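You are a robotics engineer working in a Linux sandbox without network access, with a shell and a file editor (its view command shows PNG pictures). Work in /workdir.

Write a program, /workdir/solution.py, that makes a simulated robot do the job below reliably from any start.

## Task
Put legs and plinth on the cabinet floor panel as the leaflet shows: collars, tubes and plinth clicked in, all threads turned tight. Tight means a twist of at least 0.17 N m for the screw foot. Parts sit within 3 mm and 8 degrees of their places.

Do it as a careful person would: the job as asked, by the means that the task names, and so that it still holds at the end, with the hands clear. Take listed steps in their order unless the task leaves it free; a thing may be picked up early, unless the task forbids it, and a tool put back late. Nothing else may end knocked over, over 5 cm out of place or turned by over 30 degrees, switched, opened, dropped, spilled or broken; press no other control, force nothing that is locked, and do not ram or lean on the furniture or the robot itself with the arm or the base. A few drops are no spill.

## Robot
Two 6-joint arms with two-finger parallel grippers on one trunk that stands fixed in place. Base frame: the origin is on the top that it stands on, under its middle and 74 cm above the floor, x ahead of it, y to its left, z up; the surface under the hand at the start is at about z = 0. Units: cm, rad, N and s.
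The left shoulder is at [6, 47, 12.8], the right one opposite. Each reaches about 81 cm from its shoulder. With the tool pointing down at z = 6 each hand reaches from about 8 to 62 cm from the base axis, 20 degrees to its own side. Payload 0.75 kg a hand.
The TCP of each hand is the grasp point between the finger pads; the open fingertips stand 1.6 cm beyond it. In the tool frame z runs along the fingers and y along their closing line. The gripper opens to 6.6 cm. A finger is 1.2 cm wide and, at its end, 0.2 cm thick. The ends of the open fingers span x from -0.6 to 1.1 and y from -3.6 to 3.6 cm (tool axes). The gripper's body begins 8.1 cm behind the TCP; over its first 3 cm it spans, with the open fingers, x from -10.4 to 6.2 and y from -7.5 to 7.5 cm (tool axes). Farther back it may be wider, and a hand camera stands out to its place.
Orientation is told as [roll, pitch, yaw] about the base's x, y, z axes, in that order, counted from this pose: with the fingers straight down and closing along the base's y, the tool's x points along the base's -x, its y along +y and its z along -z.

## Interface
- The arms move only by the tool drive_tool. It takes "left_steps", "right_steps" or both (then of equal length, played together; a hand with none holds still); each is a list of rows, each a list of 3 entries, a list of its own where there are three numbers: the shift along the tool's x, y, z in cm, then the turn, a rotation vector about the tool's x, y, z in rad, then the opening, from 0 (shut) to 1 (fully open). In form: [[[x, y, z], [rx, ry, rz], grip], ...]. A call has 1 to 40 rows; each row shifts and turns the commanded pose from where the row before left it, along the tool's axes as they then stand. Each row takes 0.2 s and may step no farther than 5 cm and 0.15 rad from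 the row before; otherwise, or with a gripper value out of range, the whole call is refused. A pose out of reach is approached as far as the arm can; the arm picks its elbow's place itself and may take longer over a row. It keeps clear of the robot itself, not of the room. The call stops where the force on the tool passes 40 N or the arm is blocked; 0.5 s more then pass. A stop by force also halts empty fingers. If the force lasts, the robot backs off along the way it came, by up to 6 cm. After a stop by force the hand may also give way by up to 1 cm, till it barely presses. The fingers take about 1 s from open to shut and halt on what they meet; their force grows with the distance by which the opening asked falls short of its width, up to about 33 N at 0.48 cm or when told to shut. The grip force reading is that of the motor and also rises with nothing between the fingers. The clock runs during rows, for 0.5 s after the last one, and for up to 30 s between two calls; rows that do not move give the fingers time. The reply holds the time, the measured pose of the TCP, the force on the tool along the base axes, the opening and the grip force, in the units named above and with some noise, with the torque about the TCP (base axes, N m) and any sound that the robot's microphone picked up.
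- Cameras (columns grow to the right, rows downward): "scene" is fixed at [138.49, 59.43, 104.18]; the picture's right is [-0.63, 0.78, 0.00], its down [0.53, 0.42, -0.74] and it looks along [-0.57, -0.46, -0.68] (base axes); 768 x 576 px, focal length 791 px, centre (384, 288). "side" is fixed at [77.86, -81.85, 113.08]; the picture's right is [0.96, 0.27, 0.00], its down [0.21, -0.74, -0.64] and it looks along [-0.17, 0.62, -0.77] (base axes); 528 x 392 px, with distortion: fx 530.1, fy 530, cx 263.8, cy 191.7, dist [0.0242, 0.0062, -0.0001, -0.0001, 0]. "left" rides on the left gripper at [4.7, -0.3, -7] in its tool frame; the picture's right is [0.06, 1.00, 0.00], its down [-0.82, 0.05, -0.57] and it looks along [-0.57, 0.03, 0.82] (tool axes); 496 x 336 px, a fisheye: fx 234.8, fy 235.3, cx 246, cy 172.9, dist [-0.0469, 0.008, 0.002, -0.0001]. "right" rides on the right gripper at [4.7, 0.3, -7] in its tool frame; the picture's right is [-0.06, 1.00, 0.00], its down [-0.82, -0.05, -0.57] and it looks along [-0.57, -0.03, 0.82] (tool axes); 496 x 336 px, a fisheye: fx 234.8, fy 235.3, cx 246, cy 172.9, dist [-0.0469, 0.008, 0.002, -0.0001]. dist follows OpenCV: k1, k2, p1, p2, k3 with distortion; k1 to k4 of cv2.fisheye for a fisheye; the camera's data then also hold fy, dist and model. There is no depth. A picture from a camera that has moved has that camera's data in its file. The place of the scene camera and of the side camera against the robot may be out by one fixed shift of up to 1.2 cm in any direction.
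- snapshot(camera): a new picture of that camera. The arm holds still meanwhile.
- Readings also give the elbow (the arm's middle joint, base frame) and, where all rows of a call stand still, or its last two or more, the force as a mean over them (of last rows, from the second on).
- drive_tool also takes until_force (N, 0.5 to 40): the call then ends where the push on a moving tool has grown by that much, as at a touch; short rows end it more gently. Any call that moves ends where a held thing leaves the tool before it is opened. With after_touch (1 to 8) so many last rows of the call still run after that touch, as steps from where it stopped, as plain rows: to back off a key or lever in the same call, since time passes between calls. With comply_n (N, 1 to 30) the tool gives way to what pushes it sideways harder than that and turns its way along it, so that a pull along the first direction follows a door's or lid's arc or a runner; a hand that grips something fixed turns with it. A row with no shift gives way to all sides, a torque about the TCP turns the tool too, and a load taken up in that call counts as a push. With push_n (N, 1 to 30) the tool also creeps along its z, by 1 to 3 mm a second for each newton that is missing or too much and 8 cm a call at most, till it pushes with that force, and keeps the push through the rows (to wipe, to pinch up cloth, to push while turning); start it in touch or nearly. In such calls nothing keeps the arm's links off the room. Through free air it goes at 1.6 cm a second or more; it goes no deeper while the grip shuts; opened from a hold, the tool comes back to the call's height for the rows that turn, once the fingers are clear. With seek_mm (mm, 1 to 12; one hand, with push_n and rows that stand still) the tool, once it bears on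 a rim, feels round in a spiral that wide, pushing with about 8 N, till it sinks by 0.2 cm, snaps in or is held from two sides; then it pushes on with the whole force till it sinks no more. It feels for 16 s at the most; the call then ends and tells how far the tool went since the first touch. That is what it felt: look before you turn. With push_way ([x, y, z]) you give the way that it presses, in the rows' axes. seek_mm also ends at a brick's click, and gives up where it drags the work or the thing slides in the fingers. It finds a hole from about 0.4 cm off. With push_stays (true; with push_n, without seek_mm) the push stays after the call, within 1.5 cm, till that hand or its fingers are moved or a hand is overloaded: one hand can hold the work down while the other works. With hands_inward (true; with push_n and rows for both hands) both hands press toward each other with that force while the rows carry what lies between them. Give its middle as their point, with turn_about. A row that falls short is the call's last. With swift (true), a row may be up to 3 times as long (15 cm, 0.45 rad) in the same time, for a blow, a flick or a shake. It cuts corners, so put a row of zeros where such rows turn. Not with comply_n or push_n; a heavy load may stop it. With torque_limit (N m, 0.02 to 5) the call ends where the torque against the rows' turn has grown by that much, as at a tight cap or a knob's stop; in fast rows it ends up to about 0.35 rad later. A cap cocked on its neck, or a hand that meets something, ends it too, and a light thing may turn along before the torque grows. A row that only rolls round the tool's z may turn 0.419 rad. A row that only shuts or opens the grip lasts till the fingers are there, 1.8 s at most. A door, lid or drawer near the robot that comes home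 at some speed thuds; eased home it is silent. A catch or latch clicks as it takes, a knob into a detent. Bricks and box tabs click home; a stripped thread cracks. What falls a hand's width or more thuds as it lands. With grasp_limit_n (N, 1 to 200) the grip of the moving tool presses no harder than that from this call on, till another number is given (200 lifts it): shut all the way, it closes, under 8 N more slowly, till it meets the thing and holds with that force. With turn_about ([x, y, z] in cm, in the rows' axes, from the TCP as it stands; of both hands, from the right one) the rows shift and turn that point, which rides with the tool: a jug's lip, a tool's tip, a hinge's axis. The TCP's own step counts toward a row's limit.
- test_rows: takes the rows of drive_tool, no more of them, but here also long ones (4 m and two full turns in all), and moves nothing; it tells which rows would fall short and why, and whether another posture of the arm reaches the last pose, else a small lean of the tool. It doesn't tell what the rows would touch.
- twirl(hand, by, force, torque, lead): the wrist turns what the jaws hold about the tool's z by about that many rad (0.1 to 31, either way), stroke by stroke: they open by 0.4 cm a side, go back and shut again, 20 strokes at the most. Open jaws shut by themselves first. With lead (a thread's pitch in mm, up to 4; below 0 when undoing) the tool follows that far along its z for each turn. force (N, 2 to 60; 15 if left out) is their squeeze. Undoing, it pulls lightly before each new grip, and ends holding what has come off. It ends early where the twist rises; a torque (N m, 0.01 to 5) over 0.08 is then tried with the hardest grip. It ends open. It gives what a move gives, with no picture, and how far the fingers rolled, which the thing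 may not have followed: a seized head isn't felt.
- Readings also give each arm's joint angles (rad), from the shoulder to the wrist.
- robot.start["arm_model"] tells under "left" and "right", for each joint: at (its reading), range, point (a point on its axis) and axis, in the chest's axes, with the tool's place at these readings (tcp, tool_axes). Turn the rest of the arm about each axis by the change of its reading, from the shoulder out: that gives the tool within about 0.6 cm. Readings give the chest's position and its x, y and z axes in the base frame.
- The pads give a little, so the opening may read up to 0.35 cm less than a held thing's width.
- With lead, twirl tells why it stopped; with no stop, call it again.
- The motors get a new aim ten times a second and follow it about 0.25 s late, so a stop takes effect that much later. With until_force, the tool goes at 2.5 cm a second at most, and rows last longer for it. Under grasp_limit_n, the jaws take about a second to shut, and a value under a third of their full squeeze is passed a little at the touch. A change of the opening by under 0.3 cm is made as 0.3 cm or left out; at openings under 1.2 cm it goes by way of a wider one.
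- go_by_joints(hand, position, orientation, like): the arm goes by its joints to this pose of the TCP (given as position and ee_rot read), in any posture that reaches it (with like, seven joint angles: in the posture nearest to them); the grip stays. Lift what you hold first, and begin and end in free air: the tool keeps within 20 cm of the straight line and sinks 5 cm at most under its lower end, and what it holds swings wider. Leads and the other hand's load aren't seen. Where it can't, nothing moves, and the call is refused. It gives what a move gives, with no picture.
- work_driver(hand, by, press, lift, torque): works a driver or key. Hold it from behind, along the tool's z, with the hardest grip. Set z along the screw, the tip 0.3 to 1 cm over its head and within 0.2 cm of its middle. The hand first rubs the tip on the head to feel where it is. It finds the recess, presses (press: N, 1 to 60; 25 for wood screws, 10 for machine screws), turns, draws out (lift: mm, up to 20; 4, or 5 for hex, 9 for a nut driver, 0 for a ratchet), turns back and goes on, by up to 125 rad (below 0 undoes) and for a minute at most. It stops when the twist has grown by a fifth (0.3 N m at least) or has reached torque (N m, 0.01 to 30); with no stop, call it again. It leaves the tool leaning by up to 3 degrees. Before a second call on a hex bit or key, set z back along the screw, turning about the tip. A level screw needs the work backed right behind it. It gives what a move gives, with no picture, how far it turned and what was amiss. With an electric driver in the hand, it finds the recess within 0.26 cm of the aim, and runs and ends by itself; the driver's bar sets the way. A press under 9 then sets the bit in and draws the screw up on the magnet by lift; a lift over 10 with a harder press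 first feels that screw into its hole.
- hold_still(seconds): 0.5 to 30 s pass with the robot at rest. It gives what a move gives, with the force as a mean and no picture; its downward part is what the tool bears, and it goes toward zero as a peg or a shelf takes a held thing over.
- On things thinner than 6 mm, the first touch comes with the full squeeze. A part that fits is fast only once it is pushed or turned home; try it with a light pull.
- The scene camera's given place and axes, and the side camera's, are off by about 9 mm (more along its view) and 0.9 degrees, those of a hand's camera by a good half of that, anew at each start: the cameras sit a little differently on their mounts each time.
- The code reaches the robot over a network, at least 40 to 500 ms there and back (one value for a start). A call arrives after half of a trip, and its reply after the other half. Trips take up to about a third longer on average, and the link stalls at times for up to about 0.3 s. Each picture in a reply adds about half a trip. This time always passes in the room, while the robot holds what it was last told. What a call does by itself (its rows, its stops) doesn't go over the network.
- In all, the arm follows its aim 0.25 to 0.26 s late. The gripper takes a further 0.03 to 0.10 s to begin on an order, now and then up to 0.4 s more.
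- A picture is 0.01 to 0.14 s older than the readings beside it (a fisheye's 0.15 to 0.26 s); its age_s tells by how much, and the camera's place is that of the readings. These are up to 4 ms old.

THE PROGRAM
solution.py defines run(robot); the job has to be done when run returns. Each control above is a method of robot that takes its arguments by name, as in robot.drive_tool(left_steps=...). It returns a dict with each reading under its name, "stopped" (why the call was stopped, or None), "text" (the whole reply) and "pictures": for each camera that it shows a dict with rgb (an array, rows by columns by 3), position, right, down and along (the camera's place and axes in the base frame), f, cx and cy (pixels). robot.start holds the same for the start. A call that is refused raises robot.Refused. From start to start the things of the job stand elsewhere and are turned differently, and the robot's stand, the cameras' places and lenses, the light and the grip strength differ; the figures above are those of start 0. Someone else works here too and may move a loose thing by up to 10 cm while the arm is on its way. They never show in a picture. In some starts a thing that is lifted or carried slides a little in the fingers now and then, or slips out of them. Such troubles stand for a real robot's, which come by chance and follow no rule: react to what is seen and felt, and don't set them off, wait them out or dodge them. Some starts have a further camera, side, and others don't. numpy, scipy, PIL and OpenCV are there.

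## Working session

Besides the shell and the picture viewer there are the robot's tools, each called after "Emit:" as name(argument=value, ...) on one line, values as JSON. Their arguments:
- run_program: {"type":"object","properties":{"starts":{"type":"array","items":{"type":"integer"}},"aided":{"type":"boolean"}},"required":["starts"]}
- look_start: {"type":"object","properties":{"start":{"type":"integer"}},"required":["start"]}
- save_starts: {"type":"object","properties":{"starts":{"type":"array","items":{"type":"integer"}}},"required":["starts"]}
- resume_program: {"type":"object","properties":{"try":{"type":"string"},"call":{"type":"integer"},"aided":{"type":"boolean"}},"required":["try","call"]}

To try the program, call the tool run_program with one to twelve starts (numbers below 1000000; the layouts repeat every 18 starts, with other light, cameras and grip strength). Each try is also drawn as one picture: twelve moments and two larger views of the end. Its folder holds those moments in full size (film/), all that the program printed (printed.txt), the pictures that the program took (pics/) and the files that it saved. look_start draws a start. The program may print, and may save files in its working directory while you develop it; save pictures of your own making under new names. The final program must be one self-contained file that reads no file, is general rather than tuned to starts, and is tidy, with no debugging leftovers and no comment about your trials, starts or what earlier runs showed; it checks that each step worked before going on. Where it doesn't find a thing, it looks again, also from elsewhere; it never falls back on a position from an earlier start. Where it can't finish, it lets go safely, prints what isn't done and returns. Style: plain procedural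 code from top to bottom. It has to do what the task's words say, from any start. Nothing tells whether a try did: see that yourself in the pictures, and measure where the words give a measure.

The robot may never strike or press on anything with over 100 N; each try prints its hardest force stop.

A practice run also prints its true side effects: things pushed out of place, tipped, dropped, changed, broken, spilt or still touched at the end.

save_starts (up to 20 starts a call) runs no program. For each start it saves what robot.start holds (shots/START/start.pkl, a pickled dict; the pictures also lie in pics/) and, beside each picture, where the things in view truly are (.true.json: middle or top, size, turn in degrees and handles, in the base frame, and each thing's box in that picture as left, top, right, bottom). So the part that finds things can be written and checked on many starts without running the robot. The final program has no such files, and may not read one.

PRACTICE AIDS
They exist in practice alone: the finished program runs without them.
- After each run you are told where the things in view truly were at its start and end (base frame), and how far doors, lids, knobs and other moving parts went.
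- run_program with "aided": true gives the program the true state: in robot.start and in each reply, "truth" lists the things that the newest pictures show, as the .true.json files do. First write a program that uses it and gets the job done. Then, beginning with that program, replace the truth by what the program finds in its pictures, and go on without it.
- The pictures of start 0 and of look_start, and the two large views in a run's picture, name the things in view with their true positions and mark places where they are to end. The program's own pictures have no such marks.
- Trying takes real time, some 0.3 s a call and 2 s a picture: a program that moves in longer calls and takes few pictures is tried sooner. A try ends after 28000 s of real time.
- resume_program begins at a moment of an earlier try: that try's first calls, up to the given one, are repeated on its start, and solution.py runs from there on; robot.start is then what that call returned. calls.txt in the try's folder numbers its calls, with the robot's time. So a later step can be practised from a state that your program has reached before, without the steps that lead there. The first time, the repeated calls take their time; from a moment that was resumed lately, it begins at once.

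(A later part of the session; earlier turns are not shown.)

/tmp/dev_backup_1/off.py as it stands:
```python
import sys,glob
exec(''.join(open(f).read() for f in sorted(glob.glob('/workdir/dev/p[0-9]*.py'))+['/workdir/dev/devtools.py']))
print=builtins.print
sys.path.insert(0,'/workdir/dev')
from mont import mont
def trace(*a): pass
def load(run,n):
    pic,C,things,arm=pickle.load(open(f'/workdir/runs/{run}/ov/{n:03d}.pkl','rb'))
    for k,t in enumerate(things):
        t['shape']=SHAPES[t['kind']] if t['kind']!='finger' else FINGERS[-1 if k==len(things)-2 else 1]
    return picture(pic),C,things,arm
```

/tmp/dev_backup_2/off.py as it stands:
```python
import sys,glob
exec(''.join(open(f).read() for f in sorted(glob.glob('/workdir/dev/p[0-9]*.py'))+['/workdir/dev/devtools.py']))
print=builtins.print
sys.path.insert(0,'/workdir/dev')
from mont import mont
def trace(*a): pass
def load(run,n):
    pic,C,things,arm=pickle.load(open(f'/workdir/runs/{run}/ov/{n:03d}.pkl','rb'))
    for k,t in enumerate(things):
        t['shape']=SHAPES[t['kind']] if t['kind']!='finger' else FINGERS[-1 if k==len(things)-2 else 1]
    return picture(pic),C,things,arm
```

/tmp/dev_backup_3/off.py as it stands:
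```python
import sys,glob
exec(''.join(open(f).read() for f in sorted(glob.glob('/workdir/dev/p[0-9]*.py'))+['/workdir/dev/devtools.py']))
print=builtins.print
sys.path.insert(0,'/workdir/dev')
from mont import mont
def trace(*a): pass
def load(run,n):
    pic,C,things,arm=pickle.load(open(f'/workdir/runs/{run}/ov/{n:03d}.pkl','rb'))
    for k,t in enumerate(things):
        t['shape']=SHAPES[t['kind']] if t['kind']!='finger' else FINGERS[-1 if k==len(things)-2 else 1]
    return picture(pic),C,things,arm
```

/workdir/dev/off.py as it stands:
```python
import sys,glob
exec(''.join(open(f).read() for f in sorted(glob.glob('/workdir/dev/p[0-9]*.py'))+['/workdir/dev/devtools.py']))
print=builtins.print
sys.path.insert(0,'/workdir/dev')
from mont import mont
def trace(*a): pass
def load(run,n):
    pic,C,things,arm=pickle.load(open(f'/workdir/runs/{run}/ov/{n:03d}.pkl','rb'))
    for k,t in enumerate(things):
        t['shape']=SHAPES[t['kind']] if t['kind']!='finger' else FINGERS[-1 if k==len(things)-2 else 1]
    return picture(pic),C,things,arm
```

```bash
cd /workdir && cat dev/p3_shapes.py dev/p4_fit.py
```

```text
# ---------------------------------------------------------------- shapes of the kit's parts and of the fingers

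ROOM, FINGER, BLACK, WHITE, STRIPE, MAT, WOOD, BLUE, CREAM, TABLE, SHADE = range(11)
COLOURS = np.array([[140, 132, 120], [35, 35, 35], [32, 32, 33], [232, 232, 232], [155, 165, 185], [100, 107, 120],
                    [135, 95, 45], [105, 113, 132], [200, 195, 175], [195, 192, 183], [125, 120, 103]], float)


def ring(r, z0, z1, colour, bore=0.0):
    return {"r": r, "z": (z0, z1), "bore": bore, "colour": colour}


def hull(points, colour, traced=True):
    """A convex solid: its faces' planes and its sharp edges."""
    h = ConvexHull(np.array(points, float))
    edges = [h.points[np.delete(h.simplices[i], k)] for i in range(len(h.simplices))
             for k, j in enumerate(h.neighbors[i]) if i < j and h.equations[i, :3] @ h.equations[j, :3] < 0.999]
    return {"planes": np.unique(h.equations.round(5), axis=0), "edges": edges if traced else [], "colour": colour,
            "low": h.min_bound, "high": h.max_bound, "z": (h.min_bound[2], h.max_bound[2])}


def box(x, y, z, colour, traced=True):
    return hull([(a, b, c) for a in x for b in y for c in z], colour, traced)


# The panel's frame: origin in the middle of its upper face, -x toward the edge marked for the plinth.
HOLES = np.array([[-3.5, -13.5, 0], [6.0, -13.5, 0], [-3.5, 13.5, 0], [6.0, 13.5, 0]])
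HOLE_RADIUS = 1.72
PANEL_TOP = 2.7
MAT_TOP = 0.9
IN_STAND = np.array([-15.1, 0, 0.9])

# A part's origin is the middle of its underside; the plinth's lies between the tips of its two hooks.
SHAPES = {
    "panel": [dict(box((-10.5, 10.5), (-19, 19), (-1.8, 0), WOOD), top=WHITE, patch=((-9.8, -18.7), (-8.4, 18.7), STRIPE), holes=HOLES)],
    "board": [box((-19.7, 11.3), (-40, 40), (-2.7, -2.0), WOOD), box((-19.48, 11.08), (-39.78, 39.78), (-2.6, -1.8), MAT),
              box((-28, 13), (-55, 55), (-3, -2.7), TABLE, False)]
             + [box((-18.2, -4.0), (y - 2, y + 2), (-1.8, -0.4), WOOD) for y in (26.2, 35.2)]
             + [box(x, (y - 1.5, y + 1.5), (-1.8, 0.4), WOOD) for y in (-8, 8) for x in ((-19.3, -17.93), (-16.67, -15.3))],
    "collar": [ring(1.66, 0, 1.0, BLACK), ring(2.79, 1.0, 1.38, BLACK), ring(2.13, 1.38, 3.36, BLACK)],
    "tube": [ring(1.665, 0, 8.14, BLACK)],
    "foot": [ring(1.17, 0, 2.9, BLACK), ring(2.55, 2.9, 4.0, BLACK)],
    "clip": [dict(ring(2.24, 0, 1.6, SHADE, 1.75), top=CREAM), dict(box((-2.6, -2.1), (-0.55, 0.55), (0, 1.6), SHADE), top=CREAM),
             dict(box((-4.2, -2.6), (-0.8, 0.8), (0, 1.6), SHADE), top=CREAM, patch=((-3.85, -0.45), (-2.95, 0.45), SHADE))],
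    "plinth": [dict(box((-2.8, -1.6), (-19, 19), (-2.7, 6.5), BLUE), top=STRIPE)]
              + [box(x, (y - w, y + w), z, ROOM, False) for y in (-13.5, 13.5)
                 for x, w, z in (((-1.6, -1.5), 1.2, (0.9, 3.5)), ((-1.5, 0.4), 0.5, (1.4, 1.9)), ((-0.35, 0.35), 0.35, (0, 1.4)))],
}


# The leaflet stands beyond the board's plinth side; the hands keep out of these steps of room.
LEAFLET_ROOM = [box((-55, x), (-26, 26), (-3, z), ROOM) for x, z in ((-24.5, 6), (-30, 15), (-36, 24))]


def thing(kind, T):
    return {"kind": kind, "T": T, "shape": SHAPES[kind]}


def colour_at(solid, P):
    """The colours at points on a solid whose upper face differs from its sides and may bear a patch and holes."""
    colour = np.full(len(P), solid["top"])
    if "patch" in solid:
        low, high, patch = solid["patch"]
        colour[((P[:, :2] > low) & (P[:, :2] < high)).all(1)] = patch
    for hole in solid.get("holes", []):
        colour[np.linalg.norm(P - hole, axis=1) < HOLE_RADIUS] = solid["colour"]
    colour[P[:, 2] < solid["z"][1] - 1e-3] = solid["colour"]
    return colour


def cast(things, origin, directions):
    """For rays from one point: the distance, colour and number of the first thing that each meets."""
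    n = len(directions)
    depth, colour, owner = np.full(n, 1e4), np.full(n, ROOM), np.full(n, -1)
    with np.errstate(divide="ignore", invalid="ignore"):
        for k, t in enumerate(things):
            o = (origin - t["T"][:3, 3]) @ t["T"][:3, :3]
            d = directions @ t["T"][:3, :3] + 1e-12
            for s in t["shape"]:
                if "planes" in s:
                    slope = d @ s["planes"][:, :3].T
                    at = -(s["planes"][:, :3] @ o + s["planes"][:, 3]) / slope
                    near = np.where(slope < 0, at, -1e9).max(1)
                    far = np.where(slope > 0, at, 1e9).min(1)
                else:
                    a, b = d[:, 0] ** 2 + d[:, 1] ** 2, d[:, :2] @ o[:2]
                    root = np.sqrt(b * b - a * (o[:2] @ o[:2] - s["r"] ** 2))
                    z0, z1 = (s["z"][0] - o[2]) / d[:, 2], (s["z"][1] - o[2]) / d[:, 2]
                    near = np.maximum((-b - root) / a, np.minimum(z0, z1))
                    far = np.minimum((-b + root) / a, np.maximum(z0, z1))
                    if s["bore"]:
                        root = np.sqrt(b * b - a * (o[:2] @ o[:2] - s["bore"] ** 2))
                        near = np.where((near > (-b - root) / a) & (near < (-b + root) / a), (-b + root) / a, near)
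                hit = (near < far) & (near > 0) & (near < depth)
                depth[hit], colour[hit], owner[hit] = near[hit], s["colour"], k
                if "top" in s:
                    colour[hit] = colour_at(s, o + d[hit] * near[hit, None])
    return depth, colour, owner


def render(pic, C, things, uv):
    """What the camera at C should show at some pixels: distances, colours and the things' numbers."""
    return [a.reshape(uv.shape[:-1]) for a in cast(things, C[:3, 3], rays(pic, uv.reshape(-1, 2)) @ C[:3, :3].T)]


def line_points(a, b, step):
    a, b = np.array(a, float), np.array(b, float)
    n = max(2, int(np.linalg.norm(b - a) / step))
    return np.hstack([a + (b - a) * ((np.arange(n) + 0.5) / n)[:, None], np.tile(unit(b - a), (n, 1))])


def circle_points(centre, r, step):
    a = np.linspace(0, 2 * np.pi, max(16, int(2 * np.pi * r / step)), endpoint=False)
    return np.c_[centre + r * np.c_[np.cos(a), np.sin(a), 0 * a], -np.sin(a), np.cos(a), 0 * a]


def outline(t, eye):
    """Points and directions, in the thing's own frame, along the lines where it may show an edge."""
    o = put(inv(t["T"]), eye)
    step = {"panel": 0.7, "board": 0.7, "plinth": 0.3, "clip": 0.18}.get(t["kind"], 0.25)
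    out = [np.zeros((0, 6))]
    for s in t["shape"]:
        if "planes" in s:
            out += [line_points(a, b, step) for a, b in s["edges"]]
        else:
            out += [circle_points([0, 0, z], r, step) for z in s["z"] for r in (s["r"], s["bore"]) if r]
            if np.hypot(o[0], o[1]) > s["r"]:
                for side in (-1, 1):
                    a = np.arctan2(o[1], o[0]) + side * np.arccos(s["r"] / np.hypot(o[0], o[1]))
                    x, y = s["r"] * np.cos(a), s["r"] * np.sin(a)
                    out.append(line_points([x, y, s["z"][0]], [x, y, s["z"][1]], step))
        out += [circle_points(hole, HOLE_RADIUS, 0.25) for hole in s.get("holes", [])]
        if "patch" in s:
            (x0, y0), (x1, y1), _ = s["patch"]
            corners = [(x, y, s["z"][1]) for x, y in ((x0, y0), (x1, y0), (x1, y1), (x0, y1))]
            out += [line_points(corners[i - 1], corners[i], step) for i in range(4)]
    return np.vstack(out)


def finger_shape(side):
    tip = [(x, side * y, 1.63) for x in (-0.17, 0.82) for y in (0, 0.18)]
    root = [(x, side * y, -3) for x in (-1.79, 1.75) for y in (0.44, 2.16)]
    blade = hull(tip + root, FINGER, False)
    blade["edges"] = [np.array(e) for e in ((tip[0], tip[2]), (tip[0], root[0]), (tip[3], root[3]))]
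    heel = [(x, side * y, z) for y in (0.4, 3.6) for x, z in ((-2, -3), (1.8, -3), (2.7, -4.4), (2.7, -6), (1.8, -8), (-3.2, -8))]
    return [blade, hull(heel, FINGER, False)]


FINGERS = {side: finger_shape(side) for side in (-1, 1)}


def fingers(tool, width):
    return [{"kind": "finger", "T": tool @ pose([0, side * width / 2, 0]), "shape": FINGERS[side]} for side in (-1, 1)]


def surface_points(points, step):
    """Points about `step` apart on the faces of the convex hull of some points."""
    h = ConvexHull(np.array(points, float))
    out = []
    for a, b, c in h.points[h.simplices]:
        n = int(max(np.linalg.norm(b - a), np.linalg.norm(c - a), np.linalg.norm(c - b)) / step) + 1
        out += [a + (b - a) * i / n + (c - a) * j / n for i in range(n + 1) for j in range(n + 1 - i)]
    out = np.array(out)
    return out[np.unique(np.round(out / step), axis=0, return_index=True)[1]]


def box_points(x, y, z, step):
    return surface_points([(a, b, c) for a in x for b in y for c in z], step)


BLADE_POINTS = surface_points([(x, y, 1.63) for x in (-0.2, 0.85) for y in (0, 0.25)]
                              + [(x, y, -3) for x in (-1.8, 1.8) for y in (0.4, 2.2)], 0.7)
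HEEL_POINTS = box_points((-2.6, 2.6), (0.3, 2.5), (-8.1, -3.4), 1.1)
BODY_POINTS = np.vstack([box_points((-3.5, 2.7), (-7.5, 7.5), (-13, -8.1), 1.6), box_points((2.7, 6.2), (-1.8, 1.8), (-10, -5.8), 1.2),
                         box_points((-10.4, -3.5), (-2.5, 2.5), (-14, -8.1), 2.0), box_points((-3.5, 3.5), (-3.5, 3.5), (-23, -13), 2.5)])


def hand_points(width, blades=True):
    finger = (np.vstack([BLADE_POINTS, HEEL_POINTS]) if blades else HEEL_POINTS) + [0, width / 2, 0]
    return np.vstack([finger, finger * [1, -1, 1], BODY_POINTS])


def distance(things, P):
    """How far each point is from the nearest of the things; less than zero inside."""
    least = np.full(P.shape[:-1], 1e3)
    for t in things:
        p = (P - t["T"][:3, 3]) @ t["T"][:3, :3]
        for s in t["shape"]:
            if "planes" in s:
                d = np.maximum(s["low"] - p, p - s["high"])
            else:
                r = np.hypot(p[..., 0], p[..., 1])
                d = np.stack([np.maximum(r - s["r"], s["bore"] - r) if s["bore"] else r - s["r"],
                              np.maximum(s["z"][0] - p[..., 2], p[..., 2] - s["z"][1])], -1)
            least = np.minimum(least, np.sqrt((np.maximum(d, 0) ** 2).sum(-1)) + np.minimum(d.max(-1), 0))
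    return least

# ---------------------------------------------------------------- fitting the shapes to a picture

def picture(pic):
    """The picture with its float copy, its gain in each channel and the colours that things should have in it."""
    return dict(pic, image=pic["rgb"].astype(np.float32), gain=np.ones(3), colours=COLOURS)


def judge_light(pic, C, things, before=1.0):
    """Set a picture's gain and colours by how bright it shows the mat, the panel and the plinth."""
    uv = pixel_grid(pic, 10)
    colour = render(pic, C, things, uv)[1]
    known = np.isin(colour, (MAT, WHITE, BLUE)) & in_picture(pic, uv)
    gains = np.geomspace(0.5, 2.6, 120)
    wanted = np.minimum(COLOURS[colour[known]] * gains[:, None, None], 255)
    misfit = np.minimum(np.log(wanted / (sample(pic["image"], uv)[known] + 1)) ** 2, 0.2) * (1 + (colour[known, None] == MAT))
    pic["gain"] = gains[(misfit.sum(1) + 3 * np.log(gains[:, None] / before) ** 2).argmin(0)]
    pic["colours"] = np.minimum(COLOURS * pic["gain"], 255)


def visible_edges(pic, C, things, used):
    """The edges that the things numbered in `used` should show from the camera pose C."""
    eye, to_camera = C[:3, 3], inv(C)
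    rows = [outline(things[k], eye) for k in used]
    owner = np.concatenate([np.full(len(r), k) for k, r in zip(used, rows)])
    local = np.vstack([r[:, :3] for r in rows])
    P = np.vstack([put(things[k]["T"], r[:, :3]) for k, r in zip(used, rows)])
    D = np.vstack([r[:, 3:] @ things[k]["T"][:3, :3].T for k, r in zip(used, rows)])
    Pc = put(to_camera, P)
    uv = project(pic, Pc)
    along = project(pic, put(to_camera, P + 0.01 * D)) - uv
    keep = in_picture(pic, uv, 5) & (Pc[:, 2] > 0)
    owner, local, P, uv, along = owner[keep], local[keep], P[keep], uv[keep], along[keep]
    normal = unit(along)[:, ::-1] * [1, -1]
    steps = np.array([-2.5, -0.3, 0.3, 2.5])
    depth, colour, hit = render(pic, C, things, uv[:, None] + normal[:, None] * steps[:, None])
    keep = (colour[:, 0] == colour[:, 1]) & (colour[:, 2] == colour[:, 3]) & (colour[:, 1] != colour[:, 2])
    keep &= (depth[:, 1:3].min(1) > np.linalg.norm(P - eye, axis=1) * 0.97 - 0.1) & (hit[:, 1:3] == owner[:, None]).any(1)
    keep &= (colour != FINGER).all(1)
    keep &= (colour != ROOM).all(1) | np.isin(colour, (BLACK, WHITE)).any(1)
    keep &= np.linalg.norm(pic["colours"][colour[:, 2]] - pic["colours"][colour[:, 1]], axis=1) > 55 * min(1, pic["gain"].mean())
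    return {"owner": owner[keep], "local": local[keep], "uv": uv[keep], "normal": normal[keep],
            "sides": colour[keep, 1:3], "weight": np.minimum(1, np.linalg.norm(along[keep], axis=1) * 100 * 0.25 / 2.5)}


def edge_strength(pic, edges, reach):
    """How well the picture matches each edge at every half pixel along its normal."""
    steps = np.arange(-reach - 2, reach + 2.01, 0.5)
    at = edges["uv"][:, None] + edges["normal"][:, None] * steps[:, None]
    along = edges["normal"][:, None, ::-1] * [1, -1]
    line = (sample(pic["image"], at) + sample(pic["image"], at + along) + sample(pic["image"], at - along)) / 3
    a, b = pic["colours"][edges["sides"][:, 0]], pic["colours"][edges["sides"][:, 1]]
    level = np.einsum("nsc,nc->ns", line, (b - a) / ((b - a) ** 2).sum(1)[:, None])
    strength = level[:, 6:-2] - level[:, 2:-6]
    bright = np.log(line.mean(2) + 15)
    off = np.maximum(np.abs(bright[:, :-8] - np.log(a.mean(1) + 15)[:, None]), np.abs(bright[:, 8:] - np.log(b.mean(1) + 15)[:, None]))
    likeness = np.exp(-(np.maximum(off - 0.35, 0) / 0.35) ** 2) * in_picture(pic, at[:, 4:-4], 2)
    return steps[4:-4], strength, likeness


def find_edges(pic, edges, reach):
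    """How far along its normal each edge shows, and whether it shows at all."""
    steps, strength, likeness = edge_strength(pic, edges, reach)
    peak = np.zeros_like(strength, bool)
    peak[:, 1:-1] = (strength[:, 1:-1] >= strength[:, :-2]) & (strength[:, 1:-1] > strength[:, 2:])
    score = np.minimum(strength, 0.6) * likeness * peak
    k = np.clip((score * (1 - 0.4 * (steps / reach) ** 2)).argmax(1), 1, len(steps) - 2)
    i = np.arange(len(k))
    a, b, c = strength[i, k - 1], strength[i, k], strength[i, k + 1]
    return steps[k] + 0.5 * np.clip(0.5 * (c - a) / (2 * b - a - c + 1e-9), -1, 1), score[i, k] > 0.15


def edge_slopes(pic, C, things, edges):
    """Where each edge lies, and the pixels that it moves along its normal per shift of its thing."""
    poses = np.array([t["T"] for t in things])[edges["owner"]]
    P = np.einsum("nij,nj->ni", poses[:, :3, :3], edges["local"]) + poses[:, :3, 3]
    to_camera = inv(C)
    return P, np.stack([((project(pic, put(to_camera, P + 0.01 * e)) - edges["uv"]) * edges["normal"]).sum(1) * 100 for e in np.eye(3)], 1)


def fit(pic, C, things, spread, free=None, used=None, reaches=(12, 8, 5, 3, 2, 2)):
    """Fit the camera's pose, and the poses of the free things, to the edges in a picture.

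    spread is the covariance of the camera's guess, and free maps a thing's number to the covariance of its guess.
    The free things are updated in place. Returns the camera's pose, the covariance of all that was fitted
    and, for each thing, how many edges it should show against known things and how many of them were found."""
    free = free or {}
    used = [k for k, t in enumerate(things) if t["kind"] != "finger"] if used is None else used
    riders = {k: [k] + [i for i, t in enumerate(things) if "hole" in t and things[k]["kind"] == "panel"] for k in free}
    n = 6 + 6 * len(free)
    prior = np.zeros((n, n))
    for j, S in enumerate([spread] + list(free.values())):
        prior[6 * j:6 * j + 6, 6 * j:6 * j + 6] = np.linalg.inv(S)
    guesses = [C] + [things[k]["T"] for k in free]
    H, seen = prior, np.zeros((len(things), 2))
    for reach in reaches:
        edges = visible_edges(pic, C, things, used)
        if len(edges["uv"]) < 5:
            break
        offset, found = find_edges(pic, edges, reach)
        P, g = edge_slopes(pic, C, things, edges)
        J = np.hstack([-g, -np.cross(P - C[:3, 3], g)] + [np.hstack([g, np.cross(P - things[k]["T"][:3, 3], g)])
                                                         * np.isin(edges["owner"], riders[k])[:, None] for k in free])
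        drift = np.concatenate([gap(a, b) for a, b in zip([C] + [things[k]["T"] for k in free], guesses)])
        step = np.zeros(n)
        for width in np.geomspace(reach, max(0.5, reach / 6), 6):
            w = found * edges["weight"] / (1 + ((offset - J @ step) / width) ** 2) ** 2 / max(1.0, width) ** 2
            H = prior + (J.T * w) @ J
            step = np.linalg.solve(H, (J.T * w) @ offset - prior @ drift)
        C = nudged(C, step[:6])
        for j, k in enumerate(free):
            origin = things[k]["T"][:3, 3]
            move = nudged(pose(origin), step[6 + 6 * j:12 + 6 * j]) @ pose(-origin)
            for i in riders[k]:
                things[i]["T"] = move @ things[i]["T"]
        good = found & (np.abs(offset - J @ step) < 1.0)
        sure = edges["weight"] * (edges["sides"] != ROOM).all(1)
        seen = np.stack([np.bincount(edges["owner"], w, len(things)) for w in (sure, sure * good)], 1)
    return C, np.linalg.inv(H), seen


def share(seen):
    return seen[..., 1].sum() / max(seen[..., 0].sum(), 1)


def covariance(shift, turn):
    return np.diag(np.r_[np.ones(3) * shift, np.ones(3) * turn] ** 2)


def level(shift, turn=1e-3):
    """The covariance of a thing that stands on a level face."""
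    return covariance([shift, shift, 1e-3], [1e-4, 1e-4, turn])


def align_roughly(pic, C, things, spread):
    """The camera pose within its spread at which the picture's light and dark best match the things."""
    h, w = pic["rgb"].shape[:2]
    uv = pixel_grid(pic, 9)
    solid = [t for t in things if t["kind"] != "finger" and not t.get("held")]
    carried = [t for t in things if t["kind"] == "finger" or t.get("held")]
    depth, colour, _ = render(pic, C, solid, uv)
    clear = (render(pic, C, carried, uv)[2] < 0) & in_picture(pic, uv, 0)
    mask = cv2.resize(cv2.erode(clear.astype(np.float32), np.ones((2, 2))), (w, h))
    keep = (colour != ROOM) & (depth < 80)
    P, wanted = rays(pic, uv[keep]) @ C[:3, :3].T * depth[keep, None], np.log(COLOURS[colour[keep]] + 20)
    wanted = np.c_[wanted.mean(1), 1.5 * (wanted[:, 0] - wanted[:, 2])]
    image = np.log(pic["image"] + 20)
    image = np.dstack([image.mean(2), 1.5 * (image[..., 0] - image[..., 2]), mask])
    image = cv2.GaussianBlur(image, (0, 0), 1.5)
    random = np.random.default_rng(0)
    prior = np.linalg.inv(spread)
    mean, S = np.zeros(6), spread
    for _ in range(7):
        tries = np.vstack([mean, random.multivariate_normal(mean, S, 250)])
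        at = project(pic, (P - tries[:, None, :3]) @ (rot(tries[:, 3:]) @ C[:3, :3]))
        got = sample(image, at)
        weight = got[..., 2:] * in_picture(pic, at, 0)[..., None]
        total = weight.sum(1, keepdims=True) + 1e-6
        a = got[..., :2] - (got[..., :2] * weight).sum(1, keepdims=True) / total
        b = wanted - (wanted * weight).sum(1, keepdims=True) / total
        score = (a * b * weight).sum((1, 2)) / np.sqrt((a * a * weight).sum((1, 2)) * (b * b * weight).sum((1, 2)) + 1e-6)
        score -= 0.003 * np.einsum("ni,ij,nj->n", tries, prior, tries)
        best = tries[np.argsort(-score)[:20]]
        S = 0.7 * np.cov(best.T) + 0.3 * S
        mean = best.mean(0)
    return nudged(C, mean)


def fit_mount(pic, mount, width):
    """Where the hand's camera really sits, told by the outline of the fingers, and the share of it that was found."""
    blades = [{"kind": "blade", "T": f["T"], "shape": [dict(f["shape"][0], colour=BLACK)]} for f in fingers(np.eye(4), width)]
    edges = visible_edges(pic, mount, blades, [0, 1])
    P = np.array([put(blades[k]["T"], p) for k, p in zip(edges["owner"], edges["local"])])
    outward = np.where(edges["sides"][:, :1] == BLACK, 3, -3) * edges["normal"]
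    grey = np.log(cv2.GaussianBlur(pic["image"].mean(2), (0, 0), 1.5) + 20)
    span = np.arange(-1.8, 1.81, 0.15)
    tries = np.stack(np.meshgrid(span, span, span), -1).reshape(-1, 3)
    uv = project(pic, (P - mount[:3, 3] - tries[:, None]) @ mount[:3, :3])
    score = np.clip(sample(grey, uv + outward) - sample(grey, uv - outward), -1, 0.8).mean(1)
    best = score.argmax()
    pic = dict(pic, colours=COLOURS.copy())
    pic["colours"][[BLACK, ROOM]] = np.median(sample(pic["image"], np.stack([uv[best] - outward, uv[best] + outward])), 1)
    mount = fit(pic, shifted(mount, tries[best]), blades, covariance(0.5, 0.005), reaches=(8, 5, 3, 2, 2))[0]
    edges = visible_edges(pic, mount, blades, [0, 1])
    if len(edges["uv"]) < 5:
        return mount, 0.0
    offset, found = find_edges(pic, edges, 2)
    return mount, np.mean(found & (np.abs(offset) < 1))
```

```bash
cd /workdir && ls runs | tail -12 && ls runs/025_start1009 && cat dev/t16.py | head -30 && cat dev/scr.py && for r in runs/025_*; do echo $r; grep -A3 "strokes" $r/log.txt | grep -E "strokes|height" | cut -c1-100; done
```

```text
022_start58
022_start7
023_start10
024_start10
025_start1000
025_start1004
025_start1005
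025_start1009
025_start1011
025_start1012
025_start1015
025_start1016
calls.txt
cp_before_clip0.pkl
cp_before_clip2.pkl
cp_before_collar0.pkl
cp_before_collar1.pkl
cp_before_collar2.pkl
cp_before_collar3.pkl
cp_before_foot0.pkl
cp_before_foot1.pkl
cp_before_foot2.pkl
cp_before_foot3.pkl
cp_before_plinth0.pkl
cp_before_tube0.pkl
cp_before_tube1.pkl
cp_before_tube2.pkl
cp_before_tube3.pkl
cp_clip0_0.pkl
cp_clip2_0.pkl
cp_collar0_0.pkl
cp_collar1_0.pkl
cp_collar2_0.pkl
cp_collar3_0.pkl
cp_foot0_0.pkl
cp_foot1_0.pkl
cp_foot2_0.pkl
cp_foot3_0.pkl
cp_plinth0_0.pkl
cp_tube0_0.pkl
cp_tube1_0.pkl
cp_tube2_0.pkl
cp_tube3_0.pkl
film
film.png
log.txt
ov
pics
printed.txt
solution.py
from off import *
def parts_of(job,arm,part,where,az,tilt):
    kind=part['kind']
    T=grasp_poses(kind,where,np.array([az]),np.array([tilt]))
    things = [t for t in obstacles(job, part) if "hole" not in t or np.linalg.norm(t["T"][:2, 3] - where[:2,3]) > 1]
    lug = {"kind": "lug", "T": where, "shape": part["shape"][1:]}
    return f"{arm['hand']} at {where[:2,3]} az {wrap(az):.2f} tilt {tilt:.1f} clear {hand_clearance(things,T,opening(kind))[0]:.2f} lug {hand_clearance([lug],T,4.48)[0]:.2f} spare {FULL_STRETCH-stretch(arm,T+pose(3*UP)-np.eye(4))[0]:.1f} bent {wrist_bend(arm,T)[0]:.2f} elbow {elbow_clearance(job,arm,T)[0]:.1f} swing {wrap(yaw_of(where)+az-bearing(arm,where[:3,3])):.2f}"
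for run in sys.argv[1:]:
    job=pickle.load(open(f'/workdir/runs/{run}/cp_before_collar3.pkl','rb'))
    for t in job["things"]: t["shape"] = SHAPES[t["kind"]]
    K=job['panel']['T']
    for kind in ('collar','tube'):
        for h,t in enumerate(loose_parts(job,kind)): t['T']=K@pose(HOLES[h]+HOME[kind]*UP); t['hole']=h
    for _ in range(4):
        c=next_carry(job,loose_parts(job,'clip'),seat(job,'clip',0)); p=c['part']
        print(run,round(c['cost'],1),parts_of(job,c['arm'],p,p['T'],c['from'],c['tilt']),'\n      ->',parts_of(job,c['arm'],p,c['goal'],c['to'],c['tilt']))
        p['T']=c['goal']
        if c['last']: break
import sys,re
for d in sys.argv[1:]:
    print('==',d); cur=None; out=[]
    for l in open(d+'/log.txt'):
        if l.startswith('  strokes'): cur={'head':l.strip()[8:],'h':[],'p':[],'sq':[],'t':[],'w':[]}; out.append(cur)
        elif l.startswith('  height') and cur is not None:
            m=re.match(r'\s*height (\S+) panel \[(.*?)\] (\S+)',l); cur['h'].append(float(m[1])); cur['p'].append([float(x) for x in m[2].split()]+[float(m[3])])
        elif l.startswith('  stroke ') and cur is not None: cur['sq'].append(int(l.split()[1])); cur['w'].append(float(l.split()[2]))
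        elif l.startswith('  tight') and cur is not None: cur['t'].append(f"{l.split()[1]}:{float(l.split()[2]):.2f}")
    for c in out:
        n=len(c['t']); light=c['sq'][:len(c['sq'])-n-2] if n else c['sq']
        print(f"{c['head']:26s} light {[(s,light.count(s)) for s in sorted(set(light))]} wmin {min(c['w']):.2f} end {c['h'][-1]:.2f} panel {c['p'][0]} -> {c['p'][-n-1]} -> {c['p'][-1]}",*c['t'])
runs/025_start1000
  strokes right 1.0 [1.17 0.52]
  height 0.898 panel [-0.33 -0.15] -0.8
  strokes right 0.9 [ 1.69 -0.4 ]
  height 0.901 panel [-0.19 -0.25] -0.7
  strokes left 0.8 [ 0.26 -1.18]
  height 0.892 panel [-0.05 -0.4 ] -0.8
  strokes left 0.5 [ 0.52 -1.57]
  height 0.89 panel [ 0.08 -0.52] -1.4
runs/025_start1004
  strokes right 1.0 [1.2  0.55]
  height 0.891 panel [-0.41 -0.2 ] -0.0
  strokes right 0.9 [1.07 0.55]
  height 0.211 panel [-0.19 -0.33] 0.1
  strokes right 0.9 [ 1.71 -0.38]
  height 0.896 panel [-0.13 -0.42] 0.2
  strokes left 0.8 [ 0.17 -1.13]
  height 0.892 panel [ 0.85 -0.28] 2.2
  strokes left 0.7000000000000001 [ 0.16 -1.01]
  height 0.199 panel [0.87 0.02] 1.7
  strokes left 0.6000000000000001 [ 0.56 -1.53]
  height 0.897 panel [ 0.9  -0.07] 1.6
runs/025_start1005
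  strokes right 1.0 [1.19 0.54]
  height 0.892 panel [-0.26 -0.19] -0.5
  strokes right 0.9 [ 1.7  -0.39]
  height 0.879 panel [-0.51 -0.61] -1.7
  strokes left 0.8 [ 0.34 -1.23]
  height 0.888 panel [-1.21 -0.75] -3.8
  strokes left 0.5 [ 0.6 -1.5]
  height 0.904 panel [-1.08 -0.7 ] -4.3
runs/025_start1009
  strokes right 0.8 [1.05 0.14]
  height 0.891 panel [-0.15 -0.02] 0.0
  strokes right 0.9 [0.96 0.57]
  height 0.36 panel [ 0.7  -0.44] 1.9
  strokes right 0.9 [ 1.68 -0.41]
  height 0.89 panel [-0.28 -0.94] -1.0
  strokes left 0.8 [ 0.23 -1.21]
  height 0.89 panel [-0.23 -0.72] -0.6
  strokes left 0.5 [ 0.52 -1.58]
  height 0.887 panel [-0.57 -0.42] 0.1
runs/025_start1011
  strokes right 0.8 [1.02 0.24]
  height 0.891 panel [-0.53 -0.13] -0.7
  strokes right 0.7000000000000001 [1.01 0.09]
  height 0.201 panel [-0.53 -0.96] -1.1
  strokes right 0.9 [ 1.67 -0.43]
  height 0.893 panel [-0.56 -1.08] -1.7
  strokes left 0.8 [ 0.28 -1.29]
  height 0.888 panel [ 0.32 -0.98] 1.0
  strokes left 0.4 [ 0.54 -1.56]
  height 0.879 panel [ 0.17 -0.85] 1.0
runs/025_start1012
  strokes right 1.0 [1.17 0.52]
  height 0.905 panel [-0.09 -0.17] -0.2
  strokes right 0.9 [1.16 0.11]
  height 1.496 panel [-0.24 -0.36] -0.6
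  strokes right 0.9 [1.03 0.12]
  height 2.147 panel [-0.11 -0.27] -0.7
  strokes right 0.9 [ 1.67 -0.29]
  height 0.895 panel [-0.16 -0.6 ] -1.1
  strokes left 0.8 [ 0.34 -1.36]
  height 0.893 panel [-0.71 -1.2 ] -3.0
  strokes left 0.6000000000000001 [ 0.57 -1.52]
  height 0.861 panel [-0.34 -1.22] -3.9
runs/025_start1015
  strokes right 0.8 [1.03 0.24]
  height 0.894 panel [-0.69 -0.35] -1.2
  strokes right 0.7000000000000001 [ 1.31 -0.13]
  height 0.305 panel [-2.81 -1.37] -7.8
  strokes right 0.7000000000000001 [ 1.4  -0.17]
  height 0.179 panel [-3.44 -1.74] -9.7
  strokes right 0.6000000000000001 [ 1.8  -0.29]
  height 0.887 panel [-3.39 -1.88] -9.4
  strokes left 0.8 [ 0.24 -1.33]
  height 0.892 panel [-3.45 -2.2 ] -9.0
  strokes left 0.30000000000000004 [ 0.43 -1.66]
  height 0.848 panel [-4.   -1.44] -4.9
runs/025_start1016
  strokes right 0.8 [1.05 0.13]
  height 0.892 panel [-0.16 -0.19] -0.1
  strokes right 0.8 [ 1.76 -0.34]
  height 0.892 panel [-1.33 -0.88] -4.0
  strokes left 0.8 [ 0.3  -1.27]
  height 0.89 panel [-1.76 -1.02] -4.9
  strokes left 0.5 [ 0.57 -1.52]
  height 0.857 panel [-1.77 -0.99] -4.7
```

```bash
cd /workdir && grep -A8 "strokes" runs/025_start1012/log.txt | cut -c1-150 | head -60
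```

```text
  strokes right 1.0 [1.17 0.52]
  look #115 t=726.6 seen [134. 117.] change [ 0.    0.01 -0.04] [-0. -0. -0.] gain 1.28
  refit #116 t=726.6 seen [7. 5.] change [-0.   -0.01  0.01] [ 0. -0. -0.] gain 1.28
  height 0.905 panel [-0.09 -0.17] -0.2
  look #117 t=730.5 seen [215. 195.] change [ 0.01  0.01 -0.01] [-0.   0.  -0.1] gain 1.24
  refit #118 t=730.5 seen [2. 2.] change [ 0.   -0.   -0.11] [ 0. -0. -0.] gain 1.24
  height 0.791 panel [-0.09 -0.12] -0.2
    trim [-0.01  0.22  0.03] [0.3 0.1 0.1]
  stroke 6 5.05 [-0.07, 0.18, 0.05] [-0.06 -0.01  0.  ]
--
  strokes right 0.9 [1.16 0.11]
  look #158 t=923.0 seen [99. 85.] change [-0.    0.01  0.02] [ 0.2  0.  -0. ] gain 1.51
  refit #159 t=923.0 seen [4. 0.] change [0.   0.   0.05] [-0.  0.  0.] gain 1.51
  height 1.496 panel [-0.24 -0.36] -0.6
  look #160 t=927.3 seen [209. 167.] change [0.01 0.02 0.02] [-0.1 -0.1 -0. ] gain 1.19
  refit #161 t=927.3 seen [6. 0.] change [ 0.01 -0.01  0.14] [0. 0. 0.] gain 1.19
  height 1.637 panel [-0.32 -0.41] -1.0
    trim [-0.23  0.06  0.32] [ 0.2 -0.1 -0.5]
    trim [-0.15 -0.04  0.29] [ 0.1 -0.3 -0.9]
--
  strokes right 0.9 [1.03 0.12]
  look #201 t=1219.5 seen [61. 53.] change [-0.   -0.01  0.01] [0. 0. 0.] gain 1.58
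  refit #202 t=1219.5 seen [0. 0.] change [ 0.   -0.   -0.03] [ 0.  0. -0.] gain 1.58
  height 2.147 panel [-0.11 -0.27] -0.7
  look #203 t=1224.2 seen [211. 176.] change [ 0.01  0.02 -0.05] [-0.1  0.  -0.1] gain 1.28
  refit #204 t=1224.2 seen [4. 0.] change [-0.  0.  0.] [-0. -0. -0.] gain 1.28
  height 2.147 panel [-0.2  -0.33] -0.8
    trim [-0.06  0.12  0.28] [ 0.   0.3 -0. ]
    trim [-0.09  0.05 -0.02] [-0.3  0.1 -0.2]
--
  strokes right 0.9 [ 1.67 -0.29]
  look #263 t=1619.6 seen [252. 228.] change [-0.01  0.01  0.07] [-0.  0. -0.] gain 0.93
  refit #264 t=1619.6 seen [21. 15.] change [ 0.   -0.   -0.01] [-0. -0. -0.] gain 0.93
  height 0.895 panel [-0.16 -0.6 ] -1.1
  look #265 t=1626.3 seen [242. 179.] change [-0.01  0.01 -0.04] [0.  0.1 0. ] gain 0.90
  refit #266 t=1626.3 seen [35. 21.] change [ 0.   -0.   -0.08] [0. 0. 0.] gain 0.90
  height 0.811 panel [-0.13 -0.73] -1.0
    trim [ 0.02  0.14 -0.22] [0.2 0.5 0.1]
  stroke 6 5.13 [0.1, -0.21, 0.39] [-0.04 -0.16 -0.22]
--
  strokes left 0.8 [ 0.34 -1.36]
  look #300 t=1919.9 seen [138. 131.] change [-0.01 -0.01  0.03] [0.1 0.  0. ] gain 0.90
  refit #301 t=1919.9 seen [0. 0.] change [-0.   -0.01 -0.01] [ 0. -0.  0.] gain 0.90
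  height 0.893 panel [-0.71 -1.2 ] -3.0
  look #302 t=1925.5 seen [87. 85.] change [-0.04  0.02 -0.07] [-0.   0.1 -0. ] gain 1.49
  refit #303 t=1925.5 seen [0. 0.] change [-0.   -0.02 -0.04] [ 0. -0. -0.] gain 1.49
  height 0.849 panel [-0.66 -1.25] -3.2
    trim [-0.06  0.42 -0.07] [ 0.4  0.1 -0.4]
    trim [0.18 0.09 0.3 ] [-0.4 -0.5 -0.9]
--
  strokes left 0.6000000000000001 [ 0.57 -1.52]
  look #337 t=2191.8 seen [327. 296.] change [-0.01 -0.02  0.1 ] [0.  0.1 0.1] gain 1.24
  refit #338 t=2191.8 seen [28. 27.] change [-0.01 -0.01 -0.04] [ 0. -0.  0.] gain 1.24
  height 0.861 panel [-0.34 -1.22] -3.9
  look #339 t=2197.2 seen [314. 230.] change [0.01 0.03 0.01] [0.1 0.1 0. ] gain 1.42
  refit #340 t=2197.2 seen [15. 10.] change [-0.01 -0.   -0.  ] [ 0. -0.  0.] gain 1.42
  height 0.858 panel [-0.29 -1.25] -4.0
    trim [0.05 0.56 0.06] [0.5 0.3 0.2]
    trim [ 0.14  0.18 -0.33] [-0.5  0.4 -0.3]
```

```bash
cd /workdir && python3 -c "
import cv2,numpy as np
d='runs/025_start1012/ov/'
ims=[cv2.resize(cv2.imread(d+n),(744,504)) for n in ('116_refit.jpg','118_refit.jpg','301_refit.jpg','338_refit.jpg')]
cv2.imwrite('/tmp/a.png',np.vstack([np.hstack(ims[:2]),np.hstack(ims[2:])]))"
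```

```text
(no output)
```

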